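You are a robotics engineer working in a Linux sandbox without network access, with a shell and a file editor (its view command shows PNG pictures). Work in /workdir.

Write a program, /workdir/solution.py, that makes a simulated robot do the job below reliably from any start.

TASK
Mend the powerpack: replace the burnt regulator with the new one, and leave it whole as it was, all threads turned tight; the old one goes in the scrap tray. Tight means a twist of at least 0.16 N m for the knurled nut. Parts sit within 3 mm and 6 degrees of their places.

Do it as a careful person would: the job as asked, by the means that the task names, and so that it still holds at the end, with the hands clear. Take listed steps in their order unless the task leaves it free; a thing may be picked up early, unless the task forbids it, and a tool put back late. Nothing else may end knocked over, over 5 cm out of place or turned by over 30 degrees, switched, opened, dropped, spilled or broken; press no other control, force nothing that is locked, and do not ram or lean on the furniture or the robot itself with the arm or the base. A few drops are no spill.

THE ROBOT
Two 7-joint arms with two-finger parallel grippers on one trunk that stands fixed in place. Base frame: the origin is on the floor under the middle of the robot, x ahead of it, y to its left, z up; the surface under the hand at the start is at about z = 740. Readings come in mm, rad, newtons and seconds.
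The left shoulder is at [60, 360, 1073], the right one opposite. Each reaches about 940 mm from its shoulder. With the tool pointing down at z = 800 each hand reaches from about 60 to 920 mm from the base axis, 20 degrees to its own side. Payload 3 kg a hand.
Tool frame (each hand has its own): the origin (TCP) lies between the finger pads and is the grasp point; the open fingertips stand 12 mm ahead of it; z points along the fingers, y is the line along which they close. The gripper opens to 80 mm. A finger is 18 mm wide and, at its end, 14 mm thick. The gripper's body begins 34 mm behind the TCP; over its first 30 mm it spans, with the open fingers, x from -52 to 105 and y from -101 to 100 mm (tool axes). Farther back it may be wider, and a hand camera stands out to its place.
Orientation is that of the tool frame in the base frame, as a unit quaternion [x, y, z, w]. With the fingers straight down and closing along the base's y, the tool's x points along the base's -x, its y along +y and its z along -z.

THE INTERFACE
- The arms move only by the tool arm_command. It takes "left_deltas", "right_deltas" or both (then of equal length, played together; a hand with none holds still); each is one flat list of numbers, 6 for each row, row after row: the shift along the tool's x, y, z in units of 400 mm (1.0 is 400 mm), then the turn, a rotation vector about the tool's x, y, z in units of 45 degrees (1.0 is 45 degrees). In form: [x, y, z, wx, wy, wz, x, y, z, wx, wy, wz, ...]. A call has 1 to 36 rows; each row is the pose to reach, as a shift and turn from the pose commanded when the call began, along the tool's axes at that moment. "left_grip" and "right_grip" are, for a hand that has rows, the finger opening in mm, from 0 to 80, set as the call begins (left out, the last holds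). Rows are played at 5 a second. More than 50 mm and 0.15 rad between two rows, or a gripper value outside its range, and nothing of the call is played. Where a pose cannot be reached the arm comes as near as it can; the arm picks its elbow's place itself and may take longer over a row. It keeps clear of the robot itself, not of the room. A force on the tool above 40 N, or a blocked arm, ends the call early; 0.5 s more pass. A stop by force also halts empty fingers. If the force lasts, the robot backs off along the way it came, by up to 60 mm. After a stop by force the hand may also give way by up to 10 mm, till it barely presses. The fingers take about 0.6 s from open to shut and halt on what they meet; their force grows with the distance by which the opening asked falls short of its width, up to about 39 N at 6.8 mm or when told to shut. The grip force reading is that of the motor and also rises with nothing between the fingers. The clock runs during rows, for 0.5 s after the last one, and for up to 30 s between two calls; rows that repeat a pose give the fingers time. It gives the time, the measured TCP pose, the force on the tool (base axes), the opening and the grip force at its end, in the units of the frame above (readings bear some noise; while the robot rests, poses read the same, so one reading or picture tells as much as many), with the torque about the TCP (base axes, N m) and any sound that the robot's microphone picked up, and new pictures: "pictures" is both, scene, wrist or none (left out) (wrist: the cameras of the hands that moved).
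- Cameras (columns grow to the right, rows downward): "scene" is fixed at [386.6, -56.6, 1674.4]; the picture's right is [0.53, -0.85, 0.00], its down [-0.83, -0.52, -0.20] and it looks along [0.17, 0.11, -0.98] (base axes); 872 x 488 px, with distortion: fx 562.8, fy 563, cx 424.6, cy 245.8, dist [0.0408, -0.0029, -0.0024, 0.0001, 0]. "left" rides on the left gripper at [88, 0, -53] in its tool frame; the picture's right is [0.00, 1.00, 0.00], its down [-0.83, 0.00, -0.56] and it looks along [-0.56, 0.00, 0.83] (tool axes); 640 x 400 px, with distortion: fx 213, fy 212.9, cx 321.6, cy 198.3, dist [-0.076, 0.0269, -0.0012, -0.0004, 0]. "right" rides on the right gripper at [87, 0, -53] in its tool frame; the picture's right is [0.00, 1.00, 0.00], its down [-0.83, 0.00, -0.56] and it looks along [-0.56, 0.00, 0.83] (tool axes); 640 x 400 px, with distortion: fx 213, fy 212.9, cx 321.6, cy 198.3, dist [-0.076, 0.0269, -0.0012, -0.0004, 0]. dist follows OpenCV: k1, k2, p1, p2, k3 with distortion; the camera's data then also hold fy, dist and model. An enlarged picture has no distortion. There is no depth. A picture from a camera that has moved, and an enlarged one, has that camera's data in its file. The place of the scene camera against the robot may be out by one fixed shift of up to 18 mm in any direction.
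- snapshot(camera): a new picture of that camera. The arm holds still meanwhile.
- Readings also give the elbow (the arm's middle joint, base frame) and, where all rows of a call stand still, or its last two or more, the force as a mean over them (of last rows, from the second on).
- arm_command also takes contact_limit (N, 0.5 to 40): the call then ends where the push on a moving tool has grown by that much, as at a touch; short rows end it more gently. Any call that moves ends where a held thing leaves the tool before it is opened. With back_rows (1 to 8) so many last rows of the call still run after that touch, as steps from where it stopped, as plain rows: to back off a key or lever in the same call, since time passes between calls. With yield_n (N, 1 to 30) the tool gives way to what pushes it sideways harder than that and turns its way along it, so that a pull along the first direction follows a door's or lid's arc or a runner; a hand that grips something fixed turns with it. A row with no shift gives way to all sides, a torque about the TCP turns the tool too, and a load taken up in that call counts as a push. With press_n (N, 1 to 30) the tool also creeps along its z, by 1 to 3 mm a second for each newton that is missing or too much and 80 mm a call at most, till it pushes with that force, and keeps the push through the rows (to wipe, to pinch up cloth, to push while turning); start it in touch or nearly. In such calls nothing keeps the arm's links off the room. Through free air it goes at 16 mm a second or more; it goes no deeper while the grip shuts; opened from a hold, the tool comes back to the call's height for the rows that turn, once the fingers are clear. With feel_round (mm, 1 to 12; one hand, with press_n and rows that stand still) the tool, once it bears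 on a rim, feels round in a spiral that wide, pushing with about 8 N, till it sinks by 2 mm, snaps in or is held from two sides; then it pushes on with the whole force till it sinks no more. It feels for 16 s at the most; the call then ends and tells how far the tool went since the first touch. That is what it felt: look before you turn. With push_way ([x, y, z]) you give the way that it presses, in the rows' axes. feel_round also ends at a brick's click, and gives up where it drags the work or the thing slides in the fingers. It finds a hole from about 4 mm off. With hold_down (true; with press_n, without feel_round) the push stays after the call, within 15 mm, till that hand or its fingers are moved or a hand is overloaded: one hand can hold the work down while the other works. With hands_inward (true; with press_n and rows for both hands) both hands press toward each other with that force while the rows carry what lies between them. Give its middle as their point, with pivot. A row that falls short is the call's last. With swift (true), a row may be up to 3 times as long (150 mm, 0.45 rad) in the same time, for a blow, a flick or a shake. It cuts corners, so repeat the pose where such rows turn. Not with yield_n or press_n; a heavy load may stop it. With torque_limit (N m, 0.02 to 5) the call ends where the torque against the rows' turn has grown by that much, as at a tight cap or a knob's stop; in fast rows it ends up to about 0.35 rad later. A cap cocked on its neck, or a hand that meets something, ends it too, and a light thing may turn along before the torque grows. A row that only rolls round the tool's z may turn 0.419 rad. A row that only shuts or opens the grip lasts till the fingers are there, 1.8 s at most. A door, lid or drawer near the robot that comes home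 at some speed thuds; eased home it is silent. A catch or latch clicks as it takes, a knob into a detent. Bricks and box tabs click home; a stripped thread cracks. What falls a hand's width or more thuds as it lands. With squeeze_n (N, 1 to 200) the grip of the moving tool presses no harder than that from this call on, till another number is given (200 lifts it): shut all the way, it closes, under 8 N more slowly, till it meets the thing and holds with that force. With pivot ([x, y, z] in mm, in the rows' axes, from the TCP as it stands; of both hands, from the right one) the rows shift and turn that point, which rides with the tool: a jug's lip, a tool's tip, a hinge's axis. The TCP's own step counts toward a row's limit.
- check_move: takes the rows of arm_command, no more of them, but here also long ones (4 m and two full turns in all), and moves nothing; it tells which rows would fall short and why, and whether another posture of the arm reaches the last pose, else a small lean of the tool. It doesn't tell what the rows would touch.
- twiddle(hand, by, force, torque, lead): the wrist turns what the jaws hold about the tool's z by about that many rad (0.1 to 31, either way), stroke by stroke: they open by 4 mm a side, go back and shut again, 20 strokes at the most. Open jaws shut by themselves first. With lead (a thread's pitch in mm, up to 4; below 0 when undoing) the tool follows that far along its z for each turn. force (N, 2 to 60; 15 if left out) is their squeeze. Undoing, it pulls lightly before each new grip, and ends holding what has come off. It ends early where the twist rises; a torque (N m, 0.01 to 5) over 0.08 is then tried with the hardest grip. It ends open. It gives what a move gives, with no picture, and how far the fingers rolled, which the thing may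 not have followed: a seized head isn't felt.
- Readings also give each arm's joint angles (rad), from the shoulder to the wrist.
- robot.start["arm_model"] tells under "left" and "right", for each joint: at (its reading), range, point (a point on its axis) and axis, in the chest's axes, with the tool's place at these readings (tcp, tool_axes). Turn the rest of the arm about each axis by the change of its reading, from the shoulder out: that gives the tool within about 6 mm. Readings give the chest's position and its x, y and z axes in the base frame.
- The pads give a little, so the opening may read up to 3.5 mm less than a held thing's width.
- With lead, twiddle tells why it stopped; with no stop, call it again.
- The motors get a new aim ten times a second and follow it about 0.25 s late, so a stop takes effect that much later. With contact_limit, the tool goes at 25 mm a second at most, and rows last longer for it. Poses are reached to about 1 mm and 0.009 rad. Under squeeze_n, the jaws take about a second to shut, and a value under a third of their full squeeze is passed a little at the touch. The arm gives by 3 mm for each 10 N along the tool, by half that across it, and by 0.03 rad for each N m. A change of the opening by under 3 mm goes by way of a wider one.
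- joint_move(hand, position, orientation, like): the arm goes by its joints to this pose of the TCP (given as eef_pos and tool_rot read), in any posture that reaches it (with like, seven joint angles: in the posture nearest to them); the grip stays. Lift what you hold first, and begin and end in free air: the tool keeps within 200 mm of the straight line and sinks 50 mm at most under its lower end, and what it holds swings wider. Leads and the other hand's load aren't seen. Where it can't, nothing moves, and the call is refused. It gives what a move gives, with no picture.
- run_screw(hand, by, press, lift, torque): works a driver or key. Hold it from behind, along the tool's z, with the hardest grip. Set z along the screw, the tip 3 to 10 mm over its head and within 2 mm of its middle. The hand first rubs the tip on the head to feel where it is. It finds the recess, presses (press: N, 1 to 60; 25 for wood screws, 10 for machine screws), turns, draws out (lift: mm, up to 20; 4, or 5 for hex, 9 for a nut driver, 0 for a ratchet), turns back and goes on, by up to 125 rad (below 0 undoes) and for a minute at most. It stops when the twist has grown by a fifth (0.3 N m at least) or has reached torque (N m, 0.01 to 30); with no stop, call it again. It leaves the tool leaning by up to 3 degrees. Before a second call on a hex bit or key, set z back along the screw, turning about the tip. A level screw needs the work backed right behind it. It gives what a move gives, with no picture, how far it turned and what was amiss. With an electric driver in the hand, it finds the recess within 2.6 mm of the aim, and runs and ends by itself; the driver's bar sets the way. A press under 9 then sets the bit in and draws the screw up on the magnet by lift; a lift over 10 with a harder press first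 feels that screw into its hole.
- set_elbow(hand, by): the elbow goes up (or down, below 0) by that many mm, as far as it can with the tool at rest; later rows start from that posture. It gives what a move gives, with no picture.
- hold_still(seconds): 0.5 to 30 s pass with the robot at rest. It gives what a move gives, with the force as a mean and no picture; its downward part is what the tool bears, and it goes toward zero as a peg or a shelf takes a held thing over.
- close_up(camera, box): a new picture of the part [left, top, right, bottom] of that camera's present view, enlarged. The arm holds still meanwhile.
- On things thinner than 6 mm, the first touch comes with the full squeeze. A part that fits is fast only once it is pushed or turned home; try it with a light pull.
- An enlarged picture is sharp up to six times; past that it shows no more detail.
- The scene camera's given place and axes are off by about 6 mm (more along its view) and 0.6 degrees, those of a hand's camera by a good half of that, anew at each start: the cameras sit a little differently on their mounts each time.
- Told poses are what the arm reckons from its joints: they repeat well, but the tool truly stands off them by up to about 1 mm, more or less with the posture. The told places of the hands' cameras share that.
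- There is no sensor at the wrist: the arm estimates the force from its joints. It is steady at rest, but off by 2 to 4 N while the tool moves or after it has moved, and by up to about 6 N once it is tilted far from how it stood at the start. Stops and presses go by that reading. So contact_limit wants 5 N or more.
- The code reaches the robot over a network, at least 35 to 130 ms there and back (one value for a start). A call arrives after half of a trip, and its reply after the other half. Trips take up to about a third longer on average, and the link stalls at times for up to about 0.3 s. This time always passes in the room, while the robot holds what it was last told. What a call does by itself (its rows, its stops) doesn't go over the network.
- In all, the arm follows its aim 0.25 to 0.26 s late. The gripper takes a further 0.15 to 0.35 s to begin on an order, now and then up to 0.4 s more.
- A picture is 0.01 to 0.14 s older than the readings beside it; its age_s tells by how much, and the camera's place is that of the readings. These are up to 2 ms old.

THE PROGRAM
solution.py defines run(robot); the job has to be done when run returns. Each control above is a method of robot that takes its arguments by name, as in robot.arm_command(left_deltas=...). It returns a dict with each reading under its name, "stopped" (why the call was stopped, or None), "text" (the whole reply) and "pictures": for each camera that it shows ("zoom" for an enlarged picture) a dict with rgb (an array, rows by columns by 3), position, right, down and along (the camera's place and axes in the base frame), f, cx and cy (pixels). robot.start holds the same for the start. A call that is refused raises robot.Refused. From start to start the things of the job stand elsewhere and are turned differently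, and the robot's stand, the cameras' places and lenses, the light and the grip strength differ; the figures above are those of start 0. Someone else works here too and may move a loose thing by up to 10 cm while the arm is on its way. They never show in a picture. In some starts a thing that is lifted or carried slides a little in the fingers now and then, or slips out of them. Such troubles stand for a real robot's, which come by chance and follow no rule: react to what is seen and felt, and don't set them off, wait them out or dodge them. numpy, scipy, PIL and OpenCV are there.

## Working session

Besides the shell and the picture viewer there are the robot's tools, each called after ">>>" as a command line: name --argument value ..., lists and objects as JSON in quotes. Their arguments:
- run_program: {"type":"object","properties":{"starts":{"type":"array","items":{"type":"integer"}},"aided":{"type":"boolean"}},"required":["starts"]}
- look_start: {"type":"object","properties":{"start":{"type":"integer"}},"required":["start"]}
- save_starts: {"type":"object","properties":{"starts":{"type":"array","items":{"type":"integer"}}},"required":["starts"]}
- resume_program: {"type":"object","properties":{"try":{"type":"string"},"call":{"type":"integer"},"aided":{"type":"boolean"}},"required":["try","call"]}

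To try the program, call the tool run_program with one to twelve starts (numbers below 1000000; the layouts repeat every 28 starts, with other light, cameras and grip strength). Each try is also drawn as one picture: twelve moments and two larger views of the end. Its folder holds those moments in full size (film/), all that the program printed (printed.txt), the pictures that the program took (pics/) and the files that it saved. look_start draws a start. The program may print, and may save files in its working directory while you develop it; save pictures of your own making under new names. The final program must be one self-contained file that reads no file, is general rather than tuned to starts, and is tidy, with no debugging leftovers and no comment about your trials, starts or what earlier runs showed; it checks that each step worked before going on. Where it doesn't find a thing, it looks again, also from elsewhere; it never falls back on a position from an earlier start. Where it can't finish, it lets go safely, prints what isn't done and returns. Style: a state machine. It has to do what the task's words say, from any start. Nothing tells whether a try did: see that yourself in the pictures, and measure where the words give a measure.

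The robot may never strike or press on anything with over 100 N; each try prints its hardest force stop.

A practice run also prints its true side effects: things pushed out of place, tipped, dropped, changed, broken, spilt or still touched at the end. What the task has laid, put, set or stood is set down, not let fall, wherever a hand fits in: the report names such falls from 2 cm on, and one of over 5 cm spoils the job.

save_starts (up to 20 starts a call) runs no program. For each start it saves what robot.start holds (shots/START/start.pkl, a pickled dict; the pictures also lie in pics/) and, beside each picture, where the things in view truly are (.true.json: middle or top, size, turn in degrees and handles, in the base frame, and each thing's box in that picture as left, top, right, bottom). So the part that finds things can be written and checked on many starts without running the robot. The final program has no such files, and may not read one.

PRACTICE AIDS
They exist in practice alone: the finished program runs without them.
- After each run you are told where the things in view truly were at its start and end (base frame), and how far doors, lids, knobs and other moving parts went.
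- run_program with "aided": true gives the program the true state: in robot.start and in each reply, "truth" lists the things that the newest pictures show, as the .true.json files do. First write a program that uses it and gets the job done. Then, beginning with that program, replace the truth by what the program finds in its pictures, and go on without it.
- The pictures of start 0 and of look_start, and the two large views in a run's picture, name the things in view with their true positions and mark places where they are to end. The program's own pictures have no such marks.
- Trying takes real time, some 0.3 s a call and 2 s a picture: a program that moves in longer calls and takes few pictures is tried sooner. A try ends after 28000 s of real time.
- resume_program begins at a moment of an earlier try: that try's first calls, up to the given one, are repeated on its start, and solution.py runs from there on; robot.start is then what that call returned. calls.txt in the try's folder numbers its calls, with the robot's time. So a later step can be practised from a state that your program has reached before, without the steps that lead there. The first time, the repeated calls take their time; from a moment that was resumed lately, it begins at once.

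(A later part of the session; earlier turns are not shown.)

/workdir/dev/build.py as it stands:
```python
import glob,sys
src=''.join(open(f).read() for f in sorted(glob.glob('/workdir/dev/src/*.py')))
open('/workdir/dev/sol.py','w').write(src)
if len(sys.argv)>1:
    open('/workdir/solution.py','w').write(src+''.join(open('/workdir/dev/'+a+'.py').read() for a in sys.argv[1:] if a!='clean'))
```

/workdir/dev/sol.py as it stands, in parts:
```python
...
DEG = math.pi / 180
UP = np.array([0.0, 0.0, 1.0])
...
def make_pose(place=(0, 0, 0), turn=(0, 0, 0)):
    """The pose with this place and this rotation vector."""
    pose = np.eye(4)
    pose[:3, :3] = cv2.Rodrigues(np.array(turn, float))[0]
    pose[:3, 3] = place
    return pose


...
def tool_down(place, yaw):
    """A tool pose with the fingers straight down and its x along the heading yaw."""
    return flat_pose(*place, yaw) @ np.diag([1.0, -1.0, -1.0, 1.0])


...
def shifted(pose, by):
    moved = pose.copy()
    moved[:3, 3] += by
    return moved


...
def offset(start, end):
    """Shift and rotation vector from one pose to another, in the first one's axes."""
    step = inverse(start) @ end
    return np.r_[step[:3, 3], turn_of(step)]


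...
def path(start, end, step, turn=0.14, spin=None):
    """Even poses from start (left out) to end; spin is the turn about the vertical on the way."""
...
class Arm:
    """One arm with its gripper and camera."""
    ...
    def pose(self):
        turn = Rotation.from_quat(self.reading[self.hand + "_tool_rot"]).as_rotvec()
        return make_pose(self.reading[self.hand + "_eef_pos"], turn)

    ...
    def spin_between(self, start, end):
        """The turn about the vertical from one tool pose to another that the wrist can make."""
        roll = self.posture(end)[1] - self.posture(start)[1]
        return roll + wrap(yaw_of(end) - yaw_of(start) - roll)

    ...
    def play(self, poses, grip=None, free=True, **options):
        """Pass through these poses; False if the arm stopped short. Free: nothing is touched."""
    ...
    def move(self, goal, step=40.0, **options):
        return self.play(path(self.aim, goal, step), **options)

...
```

```bash
cd /workdir; python3 -c "
import pickle,numpy as np
s=pickle.load(open('shots/1/start.pkl','rb'))
for h in ['left','right']:
    m=s['arm_model'][h]
    for k,v in m.items(): print(h,k,v)
print(s.keys())
"
```

```text
left at [0.12828, -0.3653, 0.15219, 2.48273, 0.06301, 1.02067, 0.23736]
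left range [[-2.86234, 2.86234], [-1.72788, 1.72788], [-2.86234, 2.86234], [0.10472, 3.03687], [-2.86234, 2.86234], [-0.57596, 3.12414], [-3.64774, 2.07694]]
left point [[60.0, 360.0, 0.0], [60.0, 360.0, 0.0], [-52.0, 374.4, 295.1], [22.0, 352.3, 324.3], [380.8, 260.1, 193.9], [380.8, 260.1, 193.9], [466.4, 239.4, 87.0]]
left axis [[0.0, 0.0, -1.0], [0.1279, 0.9918, 0.0], [0.3543, -0.0457, -0.934], [0.2669, 0.9622, 0.0542], [-0.8288, 0.2005, 0.5223], [0.2354, 0.9719, 0.0005], [-0.0006, -0.0003, 1.0]]
left slides [False, False, False, False, False, False, False]
left tcp [466.5, 239.4, -13.0]
left tool_axes [[-1.0, 0.0003, -0.0006], [0.0003, 1.0, 0.0003], [0.0006, 0.0003, -1.0]]
right at [0.23946, -0.42987, 0.10769, 2.61031, 0.05428, 0.96045, 0.30456]
right range [[-2.86234, 2.86234], [-1.72788, 1.72788], [-2.86234, 2.86234], [0.10472, 3.03687], [-2.86234, 2.86234], [-0.57596, 3.12414], [-3.64774, 2.07694]]
right point [[60.0, -360.0, 0.0], [60.0, -360.0, 0.0], [-67.9, -391.2, 287.3], [2.4, -364.9, 321.4], [346.0, -251.7, 168.5], [346.0, -251.7, 168.5], [429.8, -225.2, 61.4]]
right axis [[0.0, 0.0, 1.0], [-0.2372, 0.9715, 0.0], [-0.4048, -0.0988, 0.909], [-0.3307, 0.9427, -0.0448], [0.7809, 0.2467, -0.5739], [-0.3014, 0.9535, -0.0003], [-0.0008, -0.0006, -1.0]]
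right slides [False, False, False, False, False, False, False]
right tcp [429.7, -225.3, -38.6]
right tool_axes [[-1.0, -0.0016, 0.0008], [-0.0016, 1.0, -0.0006], [-0.0008, -0.0006, -1.0]]
dict_keys(['stopped', 'text', 'clock', 'left_eef_pos', 'left_tool_rot', 'left_wrist_force', 'left_ft_torque', 'left_finger_gap', 'left_gripper_force', 'left_joint angles', 'left_elbow', 'right_eef_pos', 'right_tool_rot', 'right_wrist_force', 'right_ft_torque', 'right_finger_gap', 'right_gripper_force', 'right_joint angles', 'right_elbow', 'chest position', 'chest axes', 'pictures', 'arm_model'])
```

```bash
cd /workdir; cat dev/drops.py; cat runs/022_start*/printed.txt | grep -v Setback | cut -c1-160 | head -70
```

```text
import random as _random
_drop = dict(rows=None)
_play = Arm.play
def _play2(self, poses, grip=None, free=True, **o):
    if self.load and _drop["rows"] is not None and grip is None:
        k = _drop["rows"]
        if k < len(poses):
            _drop["rows"] = None
            if k: _play(self, poses[:k], None, free, **o)
            _say("DROP", self.load.name, "foot at", _r((self.pose @ self.held)[:3, 3]))
            _play(self, poses[k:k + 4], round(self.gap + 3.6), free, **o)
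            _play(self, [self.aim] * 3, 0, False)
            return False
        _drop["rows"] -= len(poses)
    return _play(self, poses, grip, free, **o)
Arm.play = _play2

def _record(job, arm, part, tag):
    t = _truth[_NAMES.get(part.name, part.name)]
    k = dict(thing=part.name, mount=arm.mount, gap=arm.gap, table=(job.scene.table.pose, job.scene.table.half), poses={x.name: (x.pose, x.seated, x.lost) for x in job.scene.things})
    arm.snapshot(); wide = _now["pic"]; t = _truth[_NAMES.get(part.name, part.name)]
    r = 22 if part.round else max(part.size) / 2 + 14
    if arm.zoom(box_points((-r, r), (-r, r), (-15, 15)) + t["centre"]) is not None: _keep("fall_" + tag, wide=wide, **k)

def _drops(job, part, spots, times):
    scene = job.scene
    for _ in range(times):
        try:
            job.locate(part)
            _drop["rows"] = _random.randint(3, 20)
            arm, goal = job.fetch(part, spots, is_upright if part is not scene.old else lambda g: True)
            job.travel(arm, job.hover(arm, goal @ inverse(arm.held)))
            _drop["rows"] = 1; job.descend(arm, goal, 30)
        except Setback: pass
        _drop["rows"] = None
        try:
            job.let_go(); arm = next(a for a in job.arms if not a.parked)
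            job.robot.snapshot(camera="scene"); arm.snapshot()
            t = _truth[_NAMES.get(part.name, part.name)]
            _record(job, arm, part, part.name[:3])
            job.travel(arm, scene.lookout(arm, 0)); _record(job, arm, part, part.name[:3])
            t = _truth[_NAMES.get(part.name, part.name)]
            _say("FELL", part.name, t); print("FELL", part.name[:7], "tilt", t["tilt"], "z", t["foot_top_z"])
            if t["tilt"] > 6:
                if t["centre"][2] > 730:
                    x, y, _ = arm.shoulder - t["centre"]
                    for turn in (-50, 50):
                        tool = tool_down(np.add(t["centre"], (0, 0, 100)), math.atan2(y, x) + turn * DEG)
                        tool = arm.drawn_in(tool, 690); tool = shifted(tool, scene.table.pose[:3, 1] * min(scene.table.to_wall(carry(tool, arm.points())).min() - 20, 0))
                        job.travel(arm, job.above(arm, tool), 60); _record(job, arm, part, part.name[:3])
                job.locate(part)
        except Setback as e:
            print("LOST", part.name, e); return False
    return True

def run(robot):
    global _log
    _log = open("log.txt", "w"); _now["t0"] = _time.time(); _random.seed(str(robot.start["left_eef_pos"]))
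    job = Job(_Robot(robot)); scene = job.scene
    try:
        job.survey(); job.make_room(); job.undo_nut()
        if _drops(job, scene.nut, scene.seat_spots, 4): job.lay_aside(scene.nut, scene.nut_spots)
        job.lift_cover(); job.lift_sink()
        _drops(job, scene.old, scene.tray_spots, 3)
        _drops(job, scene.new, scene.seat_spots, 3)
        _drops(job, scene.sink, scene.seat_spots, 3)
        _drops(job, scene.cover, scene.seat_spots, 2)
    except Setback as e: print("END", e)
    _say("END")
FELL knurled tilt 180 z [805.0, 820.0]
LOST knurled nut the knurled nut is nowhere to be seen
FELL burnt r tilt 0 z [761.0, 777.0]
FELL burnt r tilt 0 z [744.0, 760.0]
FELL burnt r tilt 0 z [744.0, 760.0]
FELL new reg tilt 0 z [740.0, 756.0]
FELL new reg tilt 0 z [761.0, 777.0]
FELL new reg tilt 0 z [761.0, 777.0]
FELL heat si tilt 0 z [744.0, 766.0]
FELL heat si tilt 0 z [744.0, 766.0]
FELL heat si tilt 0 z [744.0, 766.0]
FELL cover tilt 0 z [740.0, 806.0]
FELL cover tilt 20 z [740.0, 865.0]
LOST cover the cover is nowhere to be seen
FELL knurled tilt 0 z [740.0, 755.0]
FELL knurled tilt 0 z [740.0, 755.0]
FELL knurled tilt 0 z [740.0, 755.0]
FELL knurled tilt 0 z [740.0, 755.0]
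FELL burnt r tilt 0 z [761.0, 777.0]
FELL burnt r tilt 0 z [744.0, 760.0]
FELL burnt r tilt 0 z [744.0, 760.0]
FELL new reg tilt 180 z [740.0, 756.0]
LOST new regulator the new regulator is nowhere to be seen
FELL heat si tilt 0 z [740.0, 762.0]
FELL heat si tilt 0 z [740.0, 762.0]
FELL heat si tilt 0 z [740.0, 762.0]
Traceback (most recent call last):
  File "solution.py", line 1829, in run
    _drops(job, scene.cover, scene.seat_spots, 2)
    ~~~~~~^^^^^^^^^^^^^^^^^^^^^^^^^^^^^^^^^^^^^^^
  File "solution.py", line 1794, in _drops
    job.travel(arm, job.hover(arm, goal @ inverse(arm.held)))
    ~~~~~~~~~~^^^^^^^^^^^^^^^^^^^^^^^^^^^^^^^^^^^^^^^^^^^^^^^
  File "solution.py", line 1179, in travel
    self.fly(arm, goal, grip)
    ~~~~~~~~^^^^^^^^^^^^^^^^^
  File "solution.py", line 1167, in fly
    self.must(arm, arm.play(poses[1:], grip), "on its way")
                   ~~~~~~~~^^^^^^^^^^^^^^^^^
  File "solution.py", line 1773, in _play2
    _play(self, poses[k:k + 4], round(self.gap + 3.6), free, **o)
    ~~~~~^^^^^^^^^^^^^^^^^^^^^^^^^^^^^^^^^^^^^^^^^^^^^^^^^^^^^^^^
  File "solution.py", line 724, in play
    self.reading = self.robot.arm_command(**options)
                   ~~~~~~~~~~~~~~~~~~~~~~^^^^^^^^^^^
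  File "solution.py", line 1683, in call
    try: r = getattr(s._r, name)(**kw)
             ~~~~~~~~~~~~~~~~~~~^^^^^^
Refused: row 1 steps farther than a row can; nothing moved
FELL knurled tilt 0 z [740.0, 755.0]
FELL knurled tilt 0 z [740.0, 755.0]
FELL knurled tilt 0 z [740.0, 755.0]
FELL knurled tilt 0 z [740.0, 755.0]
FELL burnt r tilt 0 z [761.0, 777.0]
FELL burnt r tilt 0 z [761.0, 777.0]
FELL burnt r tilt 0 z [761.0, 777.0]
FELL new reg tilt 0 z [740.0, 756.0]
FELL new reg tilt 0 z [740.0, 756.0]
Traceback (most recent call last):
```

```bash
cd /workdir; for s in 29 31 37 50; do echo "#### $s"; grep -E "TIP|STOP|SETBACK|TOPPLED" runs/023_start$s/log.txt | grep -v "torque grew" | grep -v "'contact_limit': 6" | cut -c1-200 | head -16; done
```

```text
#### 29
 166.1 #135 TIP knurled nut [22.6 22.6 15.0] left turn -90 lean -20 by 70 left 110 cost 216 [459 -76 750]
 194.2 #153 TOPPLED {'name': 'knurled nut', 'centre': [451.0, -88.0, 752.0], 'size': [24.0, 24.0, 15.0], 'yaw': 167.0, 'tilt': 90, 'foot_top_z': [737.0, 766.0]}
 208.1 #168 TIP knurled nut [22.6 15.0 22.6] left turn 90 lean -20 by 65 left 25 cost 49 [459 -76 748]
 235.4 #187 TOPPLED {'name': 'knurled nut', 'centre': [458.0, -85.0, 747.0], 'size': [24.0, 24.0, 15.0], 'yaw': -103.0, 'tilt': 180, 'foot_top_z': [740.0, 755.0]}
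 278.5 #218   l 19 {'contact_limit': 8} [446.6 -64.7 774.5] yaw 123 F [-0.7 0.0 -0.6] Tz -0.02 gap 37.4 22.1  STOP stopped in row 19 (left hand): the force on the tool changed by as much as was asked;
 278.5 #218 !!!!! SETBACK the left arm stopped lowering the heat sink: stopped in row 19 (left hand): the force on the tool changed by as much as was asked; the commanded pose now lies on the row's li
 294.8 #228 TIP heat sink [52.0 38.0 22.0] left turn -90 lean -30 by 80 left 100 cost 170 [595 218 760]
 313.8 #240   l 19 {'contact_limit': 8} [612.5 202.1 795.0] yaw 138 F [-1.3 0.6 -1.9] Tz -0.01 gap 51.8 22.7  STOP stopped in row 16 (left hand): the force on the tool changed by as much as was asked;
 313.8 #240 !!!!! SETBACK the left arm stopped lowering the heat sink: stopped in row 16 (left hand): the force on the tool changed by as much as was asked; the commanded pose now lies on the row's li
 323.9 #244   l 19 {'contact_limit': 8} [458.9 -53.5 775.5] yaw -177 F [-0.7 0.2 -0.9] Tz -0.27 gap 51.8 22.9  STOP stopped in row 19 (left hand): the force on the tool changed by as much as was asked
 323.9 #244 !!!!! SETBACK the left arm stopped lowering the heat sink: stopped in row 19 (left hand): the force on the tool changed by as much as was asked; the commanded pose now lies on the row's li
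 341.4 #256 !!!!! SETBACK the left arm stopped on its way: out of reach
 343.3 #261 !!!!! SETBACK the left arm stopped on its way: out of reach
 354.1 #270 !!!!! SETBACK the left arm stopped on its way: out of reach
 355.6 #273 !!!!! SETBACK the left arm stopped on its way: out of reach
 357.2 #276 !!!!! SETBACK the left arm stopped on its way: out of reach
#### 31
 143.9 #108 TIP knurled nut [22.5 22.5 15.0] right turn 0 lean -20 by 70 left 110 cost 209 [372 -412 750]
 163.0 #120   r 19 {'contact_limit': 8} [386.9 -417.7 767.9] yaw 159 F [-1.0 1.7 -1.8] Tz -0.17 gap 22.8 23.3  STOP stopped in row 19 (right hand): the force on the tool changed by as much as was aske
 163.0 #120 !!!!! SETBACK the right arm stopped lowering the knurled nut: stopped in row 19 (right hand): the force on the tool changed by as much as was asked; the commanded pose now lies on the row'
 174.5 #124 !!!!! SETBACK the right arm stopped lowering the knurled nut: out of reach
 234.6 #174 !!!!! SETBACK the right arm stopped lowering the heat sink: out of reach
 248.3 #184 TIP heat sink [38.0 52.0 22.0] right turn 180 lean -20 by 80 left 100 cost 166 [324 -380 760]
 279.2 #202 TOPPLED {'name': 'heat sink', 'centre': [339.0, -381.0, 759.0], 'size': [52.0, 38.0, 22.0], 'yaw': -96.0, 'tilt': 90, 'foot_top_z': [740.0, 778.0]}
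 324.9 #237 !!!!! SETBACK the heat sink is nowhere to be seen
 324.9 #237 TIP new regulator [34.0 52.0 16.0] right turn 0 lean -30 by 80 left 100 cost 164 [324 -476 758]
 339.0 #239 !!!!! SETBACK the right arm stopped on its way: out of reach
 396.1 #287   r 22 {'contact_limit': 9} [475.2 -563.6 779.3] yaw -171 F [-1.7 0.3 0.3] Tz -0.05 gap 33.4 24.6  STOP stopped in row 22 (right hand): the force on the tool changed by as much as was aske
 438.1 #321 !!!!! SETBACK no hand can turn the heat sink over where it lies
 440.5 #323 !!!!! SETBACK no hand can turn the heat sink over where it lies
 447.5 #336 !!!!! SETBACK no hand can turn the heat sink over where it lies
 457.3 #352 !!!!! SETBACK no hand can turn the heat sink over where it lies
 461.2 #361 !!!!! SETBACK no hand can turn the heat sink over where it lies
#### 37
 153.7 #108 TIP knurled nut [22.5 22.5 15.0] right turn -90 lean -20 by 70 left 110 cost 217 [560 -335 750]
 186.0 #128 TOPPLED {'name': 'knurled nut', 'centre': [573.0, -339.0, 752.0], 'size': [24.0, 24.0, 15.0], 'yaw': 96.0, 'tilt': 90, 'foot_top_z': [737.0, 766.0]}
 198.1 #143 TIP knurled nut [22.6 15.0 22.6] right turn 90 lean -10 by 60 left 30 cost 48 [576 -335 747]
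 221.3 #161 TOPPLED {'name': 'knurled nut', 'centre': [588.0, -334.0, 747.0], 'size': [24.0, 24.0, 15.0], 'yaw': 99.0, 'tilt': 180, 'foot_top_z': [740.0, 755.0]}
 273.6 #198 TIP heat sink [52.0 38.0 22.0] right turn 0 lean -20 by 80 left 100 cost 174 [656 -559 767]
 292.9 #210   r 19 {'contact_limit': 8} [660.7 -537.5 782.4] yaw -101 F [1.7 -0.3 -0.5] Tz -0.07 gap 37.7 22.8  STOP stopped in row 19 (right hand): the force on the tool changed by as much as was ask
 292.9 #210 !!!!! SETBACK the right arm stopped lowering the heat sink: stopped in row 19 (right hand): the force on the tool changed by as much as was asked; the commanded pose now lies on the row's 
 310.4 #220 TIP new regulator [52.0 34.0 16.0] right turn -90 lean -30 by 80 left 100 cost 173 [368 -318 758]
 313.9 #221   r 14 {'right_grip': 61.0} [460.1 -360.6 851.6] yaw -124 F [1.4 0.9 2.7] Tz 0.10 gap 60.7 0.0  STOP stopped in row 14 (right hand): the arm was blocked; the commanded pose is now the meas
 313.9 #221 !!!!! SETBACK the right arm stopped on its way: stopped in row 14 (right hand): the arm was blocked; the commanded pose is now the measured one
 380.9 #271   r 22 {'contact_limit': 9} [448.8 -428.8 778.9] yaw -42 F [0.3 0.0 1.6] Tz 0.09 gap 33.4 22.2  STOP stopped in row 22 (right hand): the force on the tool changed by as much as was asked; 
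 433.9 #309   r 12 {'contact_limit': 9} [449.3 -429.1 796.9] yaw 139 F [-1.9 -0.6 1.4] Tz 0.11 gap 37.7 21.9  STOP stopped in row 12 (right hand): the force on the tool changed by as much as was asked
 462.3 #330   r 14 {'contact_limit': 9} [448.4 -428.6 818.7] yaw 138 F [-1.6 0.3 1.2] Tz -0.11 gap 39.6 36.9  STOP stopped in row 14 (right hand): the force on the tool changed by as much as was asked
 471.4 #343 TIP knurled nut [22.4 22.4 15.0] right turn 15 lean -20 by 70 left 110 cost 206 [592 -335 752]
 506.9 #375 TIP knurled nut [22.6 15.0 22.6] right turn -90 lean -30 by 60 left 30 cost 60 [608 -335 746]
 557.1 #418   r 11 {'contact_limit': 9} [493.2 -469.0 824.6] yaw -123 F [1.4 0.0 1.4] Tz -0.04 gap 22.8 23.6  STOP stopped in row 10 (right hand): the force on the tool changed by as much as was asked
#### 50
 128.3 #95   l 19 {'contact_limit': 8} [636.9 105.8 784.0] yaw 134 F [1.2 0.6 1.1] Tz -0.17 gap 0.0 0.0  STOP stopped in row 16 (left hand): the held thing left the tool; the commanded pose is now the
 128.3 #95 !!!!! SETBACK the left arm stopped lowering the knurled nut: stopped in row 16 (left hand): the held thing left the tool; the commanded pose is now the measured one
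 136.3 #107 TIP knurled nut [22.6 22.6 15.0] left turn 180 lean -20 by 70 left 110 cost 210 [694 162 750]
 167.1 #126 TOPPLED {'name': 'knurled nut', 'centre': [701.0, 172.0, 752.0], 'size': [24.0, 24.0, 15.0], 'yaw': -28.0, 'tilt': 90, 'foot_top_z': [737.0, 766.0]}
 174.3 #134 TIP knurled nut [22.6 15.0 22.6] left turn 90 lean -20 by 65 left 25 cost 47 [682 151 748]
 200.2 #152 TOPPLED {'name': 'knurled nut', 'centre': [689.0, 161.0, 747.0], 'size': [24.0, 24.0, 15.0], 'yaw': -105.0, 'tilt': 180, 'foot_top_z': [740.0, 755.0]}
 252.4 #190 TIP heat sink [38.0 52.0 22.0] left turn 180 lean -20 by 80 left 100 cost 162 [648 117 760]
 281.0 #208 TOPPLED {'name': 'heat sink', 'centre': [655.0, 131.0, 759.0], 'size': [52.0, 38.0, 22.0], 'yaw': 156.0, 'tilt': 90, 'foot_top_z': [740.0, 778.0]}
 295.4 #217 !!!!! SETBACK no hand can turn the heat sink over where it lies
 295.4 #217 TIP new regulator [34.0 52.0 16.0] right turn -90 lean -20 by 80 left 100 cost 190 [648 117 767]
 324.7 #231   r 19 {'contact_limit': 8} [631.6 129.6 808.1] yaw -35 F [-1.9 -0.1 3.2] Tz 0.11 gap 33.1 24.8  STOP stopped in row 15 (right hand): the force on the tool changed by as much as was asked;
 324.7 #231 !!!!! SETBACK the right arm stopped lowering the new regulator: stopped in row 15 (right hand): the force on the tool changed by as much as was asked; the commanded pose now lies on the ro
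 335.7 #235   r 19 {'contact_limit': 8} [683.2 172.5 776.0] yaw -125 F [0.4 -1.1 2.3] Tz -0.11 gap 33.1 24.9  STOP stopped in row 19 (right hand): the force on the tool changed by as much as was asked
 335.7 #235 !!!!! SETBACK the right arm stopped lowering the new regulator: stopped in row 19 (right hand): the force on the tool changed by as much as was asked; the commanded pose now lies on the ro
 359.9 #248 !!!!! SETBACK no hand can turn the heat sink over where it lies
 368.7 #257 !!!!! SETBACK no hand can turn the heat sink over where it lies
```

```bash
cd /workdir; sed -n '/ #108 TIP/,/ #126 /p' runs/023_start31/log.txt | cut -c1-260; echo ....; sed -n '/ #170 /,/ #186 /p' runs/023_start31/log.txt | cut -c1-260
```

```text
 143.9 #108 TIP knurled nut [22.5 22.5 15.0] right turn 0 lean -20 by 70 left 110 cost 209 [372 -412 750]
 146.9 #109   r 10 {'right_grip': 31.0} [372.2 -412.2 849.4] yaw 114 F [-1.1 1.9 1.9] Tz -0.26 gap 31.3 0.0   
 146.9 #110 glance knurled nut share 0.82/40  step [-0.6 0.1 0.1] -0.1 MID [1.0 -0.2 0.6] tilt 0.0/0  
 148.8 #111   r 5 {} [372.4 -412.3 778.8] yaw 114 F [-1.5 1.7 2.0] Tz -0.33 gap 31.3 0.1   
 148.8 #112 glance knurled nut share 0.64/44  step [0.2 -1.0 -0.1] -0.2 MID [1.2 -1.2 0.5] tilt 0.1/0  
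 150.7 #113   r 6 {'contact_limit': 8} [372.0 -413.4 756.5] yaw 114 F [-1.3 3.2 1.6] Tz -0.27 gap 31.3 0.1   
 152.1 #114   r 1 {'squeeze_n': 25, 'right_grip': 0.0} [371.9 -413.5 756.3] yaw 114 F [-1.1 2.7 2.1] Tz -0.20 gap 22.8 23.8   
 153.1 #115   r 2 {'contact_limit': 12} [372.2 -413.1 762.9] yaw 114 F [-1.3 -0.2 2.1] Tz -0.11 gap 22.8 23.6   
 154.6 #116   r 5 {} [372.2 -413.3 851.4] yaw 114 F [-1.8 1.3 0.5] Tz -0.03 gap 22.8 23.7   
 154.6 #117 load knurled nut share 0.83/35 step [0.9 0.1 -1.0] [0.1 0.1 -0.0] MID [0.8 -0.2 0.8] tilt 0.2/0
 158.4 #118   r 15 {} [387.0 -417.9 850.0] yaw 159 F [-0.6 1.1 0.5] Tz -0.12 gap 22.8 23.4   
 158.4 #119 load knurled nut share 0.80/35 step [-0.0 -0.0 0.0] [0.0 -0.0 -0.0] MID [0.0 0.1 1.1] tilt 69.9/70
 163.0 #120   r 19 {'contact_limit': 8} [386.9 -417.7 767.9] yaw 159 F [-1.0 1.7 -1.8] Tz -0.17 gap 22.8 23.3  STOP stopped in row 19 (right hand): the force on the tool changed by as much as was asked; the 
 163.0 #120 !!!!! SETBACK the right arm stopped lowering the knurled nut: stopped in row 19 (right hand): the force on the tool changed by as much as was asked; the commanded pose now lies on the row's line, as far along as the tool got
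 164.6 #121   r 5 {} [387.3 -418.1 850.1] yaw 159 F [-0.9 -1.2 -1.8] Tz -0.34 gap 22.8 23.3   
 170.3 #122   r 11 {} [404.9 -348.3 851.9] yaw 174 F [-0.9 0.3 1.4] Tz -0.21 gap 22.8 23.5   
 170.3 #123 load knurled nut share 0.69/36 step [-2.1 -0.0 1.4] [0.0 0.4 -0.0] MID [2.1 -0.4 -0.3] tilt 0.3/0
 174.5 #124   r 19 {'contact_limit': 8} [403.8 -348.1 778.0] yaw 174 F [-0.7 1.2 1.7] Tz 0.00 gap 22.8 23.1   
 174.5 #124 !!!!! SETBACK the right arm stopped lowering the knurled nut: out of reach
 176.0 #125   r 4 {} [404.0 -349.0 845.7] yaw 174 F [-0.9 1.1 1.0] Tz -0.30 gap 22.8 23.7   
 177.6 #126   r 4 {} [419.1 -443.6 852.1] yaw 174 F [-2.5 1.3 3.5] Tz -0.15 gap 22.8 24.2   
....
 229.4 #170   r 3 {} [474.9 -563.9 854.4] yaw -172 F [0.8 -1.1 -1.6] Tz -0.13 gap 37.5 23.8   
 229.4 #171 load heat sink share 0.81/88 step [0.2 -0.2 0.9] [-0.3 0.2 0.1] ERR [0.8 -0.9 -0.5] yaw -0.5 tilt 0.3/0
 231.8 #172   r 8 {} [340.3 -379.7 856.3] yaw -172 F [0.1 0.9 -2.1] Tz -0.20 gap 37.5 24.6   
 231.8 #173 load heat sink share 0.80/89 step [-0.2 -0.0 0.1] [-0.1 0.2 0.0] ERR [1.2 0.2 0.3] yaw 0.4 tilt 0.2/0
 234.6 #174   r 19 {'contact_limit': 8} [340.7 -379.4 818.1] yaw -172 F [-1.7 0.7 -0.2] Tz -0.22 gap 37.5 23.9   
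 234.6 #174 !!!!! SETBACK the right arm stopped lowering the heat sink: out of reach
 235.6 #175   r 2 {} [341.0 -379.9 856.6] yaw -172 F [-1.3 -1.1 -0.5] Tz -0.16 gap 37.5 24.6   
 237.6 #176   r 7 {} [324.1 -588.3 854.5] yaw 144 F [-0.8 0.4 0.0] Tz -0.08 gap 37.5 23.9   
 237.6 #177 load heat sink share 0.76/89 step [0.0 0.0 0.0] [0.2 -0.1 -0.1] ERR [0.0 -1.2 0.4] yaw -0.3 tilt 0.3/0
 242.1 #178   r 19 {'contact_limit': 8} [323.9 -587.4 766.4] yaw 144 F [-1.8 1.3 -1.5] Tz -0.15 gap 37.5 24.2   
 242.1 #179 load heat sink share 0.99/88 step [0.0 0.0 -0.0] [0.0 0.0 0.1] ERR [-0.2 -1.3 0.4] yaw -0.4 tilt 0.4/0
 244.3 #180   r 8 {'contact_limit': 6} [323.5 -587.8 761.0] yaw 144 F [-1.7 1.0 -0.1] Tz -0.15 gap 37.5 24.1  STOP stopped in row 7 (right hand): the force on the tool changed by as much as was asked; the  
 244.3 #180 lower heat sink height -0.0 off [0.5 -0.1 -0.0 -0.4 -0.0 0.3]
 245.5 #181   r 1 {'right_grip': 46.0} [324.0 -588.0 761.0] yaw 144 F [-1.1 0.6 -1.2] Tz -0.17 gap 45.5 0.0   
 246.9 #182   r 3 {'contact_limit': 10} [324.3 -587.6 783.4] yaw 144 F [-0.2 0.3 -0.6] Tz -0.15 gap 45.5 0.0   
 248.3 #183   r 3 {} [324.6 -587.4 847.0] yaw 143 F [1.0 0.5 0.0] Tz -0.15 gap 45.5 0.0   
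 248.3 #184 glance heat sink share 0.93/106  step [1.0 0.4 0.0] 0.2 ERR [0.8 -0.6 0.0] yaw -0.4 tilt 0.2/0  
 248.3 #184 ===== LIFT_SINK turns 6.00 real 366
 248.3 #184 TIP heat sink [38.0 52.0 22.0] right turn 180 lean -20 by 80 left 100 cost 166 [324 -380 760]
 254.8 #185   r 14 {'right_grip': 61.0} [324.5 -587.8 849.1] yaw 53 F [-0.7 1.4 1.7] Tz -0.25 gap 60.5 0.0   
 254.8 #186 glance heat sink share 0.80/148  step [-0.1 0.4 -0.1] -0.1 MID [0.7 -0.3 -0.1] tilt 0.2/0  
```

View /workdir/runs/023_start31/film.png

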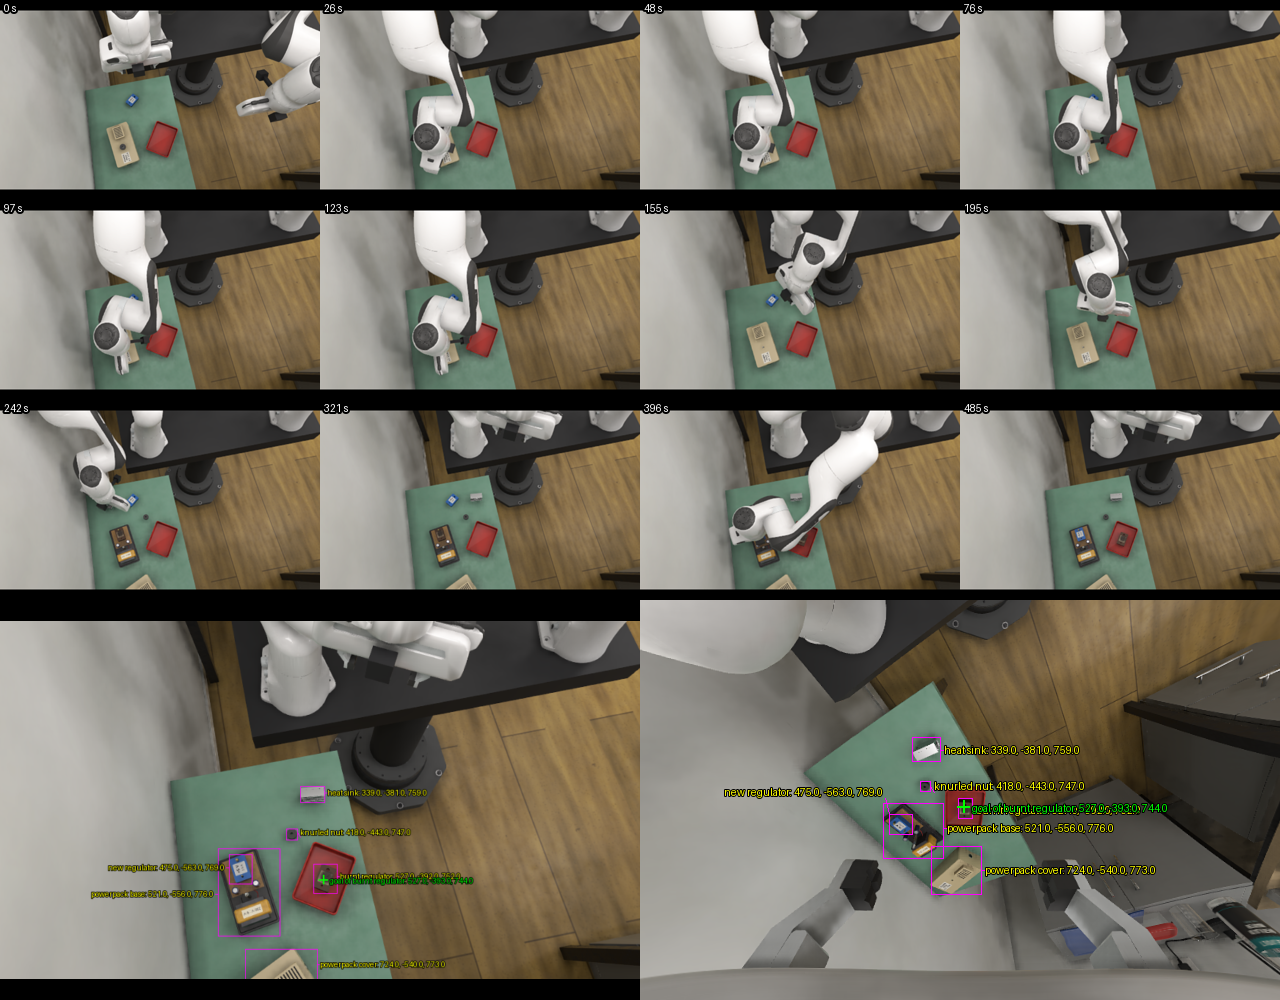

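```bash
cd /workdir; cat > dev/lean.py <<'EOF'


def run(robot):
    arm = Arm(robot, "right")
    def show(tag, ok=None):
        r = arm.reading; e = np.array(r["right_elbow"]) - arm.shoulder; w = arm.pose[:3, 3] - arm.shoulder
        side = np.cross(UP, w); side /= np.linalg.norm(side)
        print("%-22s %s t %.0f J %s elbow side %.0f up %.0f miss %s %s" % (tag, ok, r["clock"], np.round(r["right_joint angles"], 2), e @ side, e[2], np.round(offset(want, arm.pose) * [1,1,1,57,57,57]).astype(int), r["stopped"] or ""))
    home = robot.start["right_joint angles"]
    for place in ((400, -380, 880), (560, -330, 880)):
        x, y, _ = arm.shoulder - place
        for roll, lean in ((0, 0), (0, 45), (0, -45), (90, 45), (90, -45), (-60, 45)):
            up = tool_down(place, math.atan2(y, x) + roll * DEG)
            want = up; ok = arm.play(path(arm.aim, up, 40, spin=arm.spin_between(arm.aim, up))); show("roll %d" % roll, ok)
            if not lean: continue
            want = up @ make_pose(turn=(0, lean * DEG, 0)); ok = arm.move(want); show("  lean %d xz %.2f" % (lean, want[2, 0]), ok)
            want = shifted(want, UP * -30); ok = arm.move(want); show("  down", ok)
            want = up; ok = arm.move(want); show("  back", ok)
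            try:
                arm.reading = robot.set_elbow(hand="right", by=150); arm.aim = arm.pose; show("  elbow up"); print("     ", arm.reading["text"][:200].replace("\n", " | "))
            except robot.Refused as e: print("refused", e)
    try:
        want = tool_down((305, -271, 1150), 150 * DEG)
        arm.reading = robot.joint_move(hand="right", position=want[:3, 3].tolist(), orientation=Rotation.from_matrix(want[:3, :3]).as_quat().tolist(), like=home); show("joint_move"); print(arm.reading["text"][:300])
    except robot.Refused as e: print("refused", e)
EOF
python3 dev/build.py lean
```

```text
(no output)
```

>>> run_program --starts '[1]'

```text
start 1: the program ran to its end; ended at 59 s after 53 calls; force stops 42, the hardest at 65 N; side effects: none; picture: runs/024_start1/film.png
truly, at the start (base frame, mm): powerpack base middle [638.0, -39.0, 776.0], turned -177.0 degrees; new regulator middle [394.0, 18.0, 748.0], turned -143.0 degrees; powerpack cover middle [638.0, -39.0, 785.0], turned -177.0 degrees; knurled nut middle [652.0, -38.0, 812.0], turned -177.0 degrees; scrap top [503.0, 105.0, 744.0], turned -131.0 degrees; scrap tray middle [503.0, 105.0, 752.0], turned -131.0 degrees
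truly, at the end (base frame, mm): powerpack base middle [638.0, -39.0, 776.0], turned -177.0 degrees; new regulator middle [394.0, 18.0, 748.0], turned -143.0 degrees; powerpack cover middle [638.0, -39.0, 785.0], turned -177.0 degrees; knurled nut middle [652.0, -38.0, 812.0], turned -177.0 degrees; scrap top [503.0, 105.0, 744.0], turned -131.0 degrees; scrap tray middle [503.0, 105.0, 752.0], turned -131.0 degrees
d): the force on the tool passed its limit at 40 N (the readings are from after the stop); the commanded pose is now the measured one
      clock: 50.6 | left_eef_pos: [467.6, 239.3, 1060.0] | left_tool_rot: [0.0, 1.0, 0.0, 0.0] | left_wrist_force: [0.0, 0.0, 0.7] | left_ft_torque: [-0.28, 0.02, -0.08] | left_finger_gap: 79.9 | left_gripper_force: 0.
roll -60               False t 52 J [-1.06 -0.66  1.55  2.88  1.03  0.31 -0.33] elbow side 208 up 251 miss [  59 -115  -12    6  -23  -48] stopped in row 5 (right hand): the force on the tool passed its limit at 40 N (the readings are from after the stop); the commanded pose is now the measured one
  lean 45 xz 0.71      False t 53 J [-1.07 -0.67  1.54  2.86  1.    0.37 -0.31] elbow side 210 up 250 miss [  50 -112   34   25  -63  -44] stopped in row 2 (right hand): the force on the tool passed its limit at 40 N (the readings are from after the stop); the commanded pose is now the measured one
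  down                 False t 54 J [-1.09 -0.68  1.54  2.84  0.98  0.42 -0.28] elbow side 215 up 246 miss [  70 -110   13   25  -62  -42] stopped in row 2 (right hand): the force on the tool passed its limit at 40 N (the readings are from after the stop); the commanded pose is now the measured one
  back                 False t 55 J [-1.16 -0.73  1.58  2.78  0.95  0.49 -0.16] elbow side 226 up 236 miss [  54 -100  -10    7  -18  -40] stopped in row 3 (right hand): the force on the tool passed its limit at 40 N (the readings are from after the stop); the commanded pose is now the measured one
  elbow up             None t 58 J [-0.5  -0.16  0.58  2.83 -0.62  0.35  0.93] elbow side 29 up 323 miss [  55 -100   -9    7  -18  -40] 
      clock: 57.8 | left_eef_pos: [467.3, 239.3, 1060.2] | left_tool_rot: [0.0, 1.0, 0.0, 0.0] | left_wrist_force: [0.3, -1.2, -0.1] | left_ft_torque: [0.07, -0.07, -0.03] | left_finger_gap: 79.9 | left_gripper_force: 
joint_move             None t 59 J [-0.47 -0.2   0.57  2.82 -0.59  0.4   0.94] elbow side 36 up 323 miss [-160    9  250   12  -16  -12] stopped (right hand): the force on the tool passed its limit at 40 N (the readings are from after the stop); the commanded pose is now the measured one
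clock: 58.9
left_eef_pos: [467.3, 239.4, 1060.1]
left_tool_rot: [0.0, 1.0, 0.0, 0.0]
left_wrist_force: [0.5, -0.9, -0.1]
left_ft_torque: [0.04, 0.0, 0.0]
left_finger_gap: 79.9
left_gripper_force: 0.1
left_joint angles: [0.127, -0.363, 0.152, 2.48, 0.063, 1.021, 0.237]
left_elbow: [23.1, 352.1, 1396.
```

```bash
cd /workdir; grep -v "clock:" runs/024_start1/printed.txt | cut -c1-190 | head -40
```

```text
roll 0                 False t 2 J [ 0.12 -0.36 -0.02  2.85 -0.02  0.64  0.15] elbow side -2 up 325 miss [ -7  56 -53   0   0  -1] stopped in row 6 (right hand): the force on the tool passed
roll 0                 False t 2 J [ 0.11 -0.35 -0.01  2.86 -0.04  0.63  0.17] elbow side -1 up 325 miss [ -7  54 -51   1   0  -1] stopped in row 2 (right hand): the force on the tool passed
  lean 45 xz 0.71      False t 4 J [ 0.1  -0.34 -0.01  2.84 -0.04  0.67  0.19] elbow side -0 up 326 miss [ 32  53 -38   2 -43   0] stopped in row 2 (right hand): the force on the tool passed
  down                 False t 4 J [ 0.1  -0.32 -0.    2.83 -0.05  0.7   0.2 ] elbow side 0 up 326 miss [ 52  52 -57   2 -42   1] stopped in row 2 (right hand): the force on the tool passed 
  back                 False t 5 J [ 0.1  -0.32  0.    2.84 -0.06  0.67  0.21] elbow side 0 up 326 miss [ -4  51 -46   3   2   0] stopped in row 2 (right hand): the force on the tool passed 
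  elbow up             None t 6 J [ 0.1  -0.32  0.    2.84 -0.06  0.68  0.21] elbow side 0 up 326 miss [ -4  51 -46   3   2   0] 
roll 0                 False t 7 J [ 0.09 -0.32  0.    2.84 -0.07  0.67  0.22] elbow side -0 up 326 miss [ -4  51 -45   3   2   0] stopped in row 2 (right hand): the force on the tool passed
  lean -45 xz -0.71    False t 10 J [-0.86 -0.65  1.27  2.95  1.42  0.44 -0.83] elbow side 184 up 266 miss [-21  29 -15   1  25   0] stopped in row 4 (right hand): the force on the tool pass
  down                 False t 11 J [-0.85 -0.63  1.28  2.95  1.48  0.41 -0.89] elbow side 178 up 270 miss [-42  29 -35   1  24  -1] stopped in row 2 (right hand): the force on the tool pass
  back                 False t 12 J [-0.89 -0.65  1.3   2.95  1.36  0.45 -0.77] elbow side 185 up 265 miss [ -3  27 -21   2 -18   1] stopped in row 2 (right hand): the force on the tool pass
  elbow up             None t 14 J [-0.58 -0.39  0.91  3.01  0.94  0.18 -0.5 ] elbow side 96 up 311 miss [ -2  27 -21   2 -17   1] 
roll 90                False t 15 J [-0.51 -0.38  0.86  3.04  0.96  0.14 -0.58] elbow side 88 up 313 miss [-25   5 -19  16 -12  86] stopped in row 3 (right hand): the force on the tool passe
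  lean 45 xz 0.71      False t 16 J [-0.54 -0.44  0.88  3.05  0.87  0.23 -0.55] elbow side 100 up 309 miss [ -5  14 -28 -19 -44  85] stopped in row 4 (right hand): the force on the tool pass
  down                 False t 18 J [-0.57 -0.46  0.9   3.05  0.79  0.29 -0.55] elbow side 106 up 306 miss [ 16  18 -47 -19 -42  81] stopped in row 3 (right hand): the force on the tool pass
  back                 False t 19 J [-0.58 -0.49  0.95  3.06  0.92  0.28 -0.72] elbow side 114 up 302 miss [-19  24 -15  15  -6  75] stopped in row 3 (right hand): the force on the tool pass
  elbow up             None t 20 J [-0.6  -0.49  0.97  3.05  0.93  0.29 -0.72] elbow side 117 up 300 miss [-20  23 -15  15  -5  75] 
roll 90                False t 21 J [-0.64 -0.55  1.05  3.06  1.11  0.34 -0.93] elbow side 135 up 291 miss [-18  29 -14  15  -6  71] stopped in row 3 (right hand): the force on the tool pass
  lean -45 xz -0.71    False t 22 J [-0.74 -0.68  1.23  3.05  1.45  0.44 -1.21] elbow side 177 up 263 miss [-22  31   2  42  30  56] stopped in row 3 (right hand): the force on the tool pass
  down                 False t 23 J [-0.75 -0.67  1.22  3.05  1.44  0.44 -1.22] elbow side 176 up 264 miss [-42  31 -19  42  30  56] stopped in row 1 (right hand): the force on the tool pass
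  back                 False t 24 J [-0.83 -0.98  1.4   3.06  1.62  0.71 -1.31] elbow side 241 up 188 miss [-16  34 -14  19  -8  63] stopped in row 3 (right hand): the force on the tool pass
  elbow up             None t 25 J [-0.84 -0.97  1.4   3.06  1.61  0.71 -1.31] elbow side 241 up 190 miss [-15  33 -13  18  -8  63] stopped (right hand): the force on the tool passed its lim
roll -60               False t 26 J [-0.85 -0.96  1.4   3.05  1.61  0.72 -1.33] elbow side 241 up 192 miss [ 30 -21 -12  -4 -20 -85] 
  lean 45 xz 0.71      False t 26 J [-0.85 -0.96  1.4   3.05  1.61  0.72 -1.33] elbow side 241 up 192 miss [ 30 -22  13  30 -56 -84] 
  down                 False t 27 J [-0.85 -0.96  1.4   3.05  1.61  0.72 -1.33] elbow side 241 up 192 miss [ 51 -22  -8  30 -56 -84] 
  back                 False t 28 J [-0.85 -0.96  1.4   3.05  1.61  0.72 -1.33] elbow side 241 up 192 miss [ 30 -22 -12  -4 -20 -85] 
  elbow up             None t 29 J [-0.85 -0.96  1.4   3.05  1.61  0.72 -1.33] elbow side 241 up 192 miss [ 30 -22 -12  -4 -20 -85] 
roll 0                 False t 30 J [-0.86 -0.97  1.44  3.03  1.61  0.69 -1.26] elbow side 246 up 188 miss [187 -19 -13   9 -18 -17] stopped in row 2 (right hand): the force on the tool pass
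roll 0                 False t 31 J [-0.88 -0.96  1.46  3.02  1.6   0.67 -1.21] elbow side 248 up 187 miss [184 -19 -12  10 -18 -15] stopped in row 2 (right hand): the force on the tool pass
  lean 45 xz 0.71      False t 32 J [-0.88 -0.97  1.45  3.02  1.57  0.68 -1.17] elbow side 248 up 188 miss [139 -18 122  15 -61 -10] stopped in row 2 (right hand): the force on the tool pass
  down                 False t 33 J [-0.89 -0.97  1.48  3.    1.55  0.68 -1.11] elbow side 251 up 185 miss [157 -19  99  15 -60  -7] stopped in row 2 (right hand): the force on the tool pass
  back                 False t 34 J [-0.91 -0.98  1.5   2.98  1.52  0.66 -1.06] elbow side 256 up 182 miss [175 -16 -12  12 -16 -11] stopped in row 2 (right hand): the force on the tool pass
  elbow up             None t 34 J [-0.91 -0.98  1.5   2.98  1.52  0.66 -1.05] elbow side 256 up 181 miss [174 -16 -12  12 -16 -10] stopped (right hand): the force on the tool passed its lim
roll 0                 False t 35 J [-0.92 -0.98  1.5   2.98  1.51  0.67 -1.03] elbow side 257 up 181 miss [173 -15 -12  12 -16 -10] stopped in row 2 (right hand): the force on the tool pass
  lean -45 xz -0.71    False t 36 J [-0.92 -0.98  1.51  2.97  1.53  0.65 -1.02] elbow side 258 up 181 miss [ 111  -14 -129    8   28  -13] stopped in row 2 (right hand): the force on the too
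  down                 False t 37 J [-0.92 -0.97  1.52  2.97  1.56  0.64 -1.03] elbow side 258 up 181 miss [  89  -14 -149    8   27  -13] stopped in row 2 (right hand): the force on the too
  back                 False t 38 J [-0.94 -0.98  1.55  2.96  1.54  0.62 -0.96] elbow side 262 up 177 miss [164 -13 -12  13 -18  -6] stopped in row 2 (right hand): the force on the tool pass
  elbow up             None t 39 J [-0.78 -0.46  1.27  3.01  1.08  0.14 -0.73] elbow side 140 up 294 miss [164 -13 -12  12 -17  -6] 
roll 90                False t 40 J [-0.77 -0.43  1.26  3.02  1.1   0.09 -0.76] elbow side 133 up 298 miss [ 13 164 -12  24  -4  81] stopped in row 2 (right hand): the force on the tool pass
  lean 45 xz 0.71      False t 41 J [-0.78 -0.45  1.27  3.02  1.08  0.12 -0.74] elbow side 138 up 295 miss [ 18 165   0  -9 -39  86] stopped in row 2 (right hand): the force on the tool pass
  down                 False t 43 J [-0.79 -0.47  1.28  3.01  1.05  0.14 -0.73] elbow side 143 up 293 miss [ 39 165 -20 -10 -39  85] stopped in row 2 (right hand): the force on the tool pass
```

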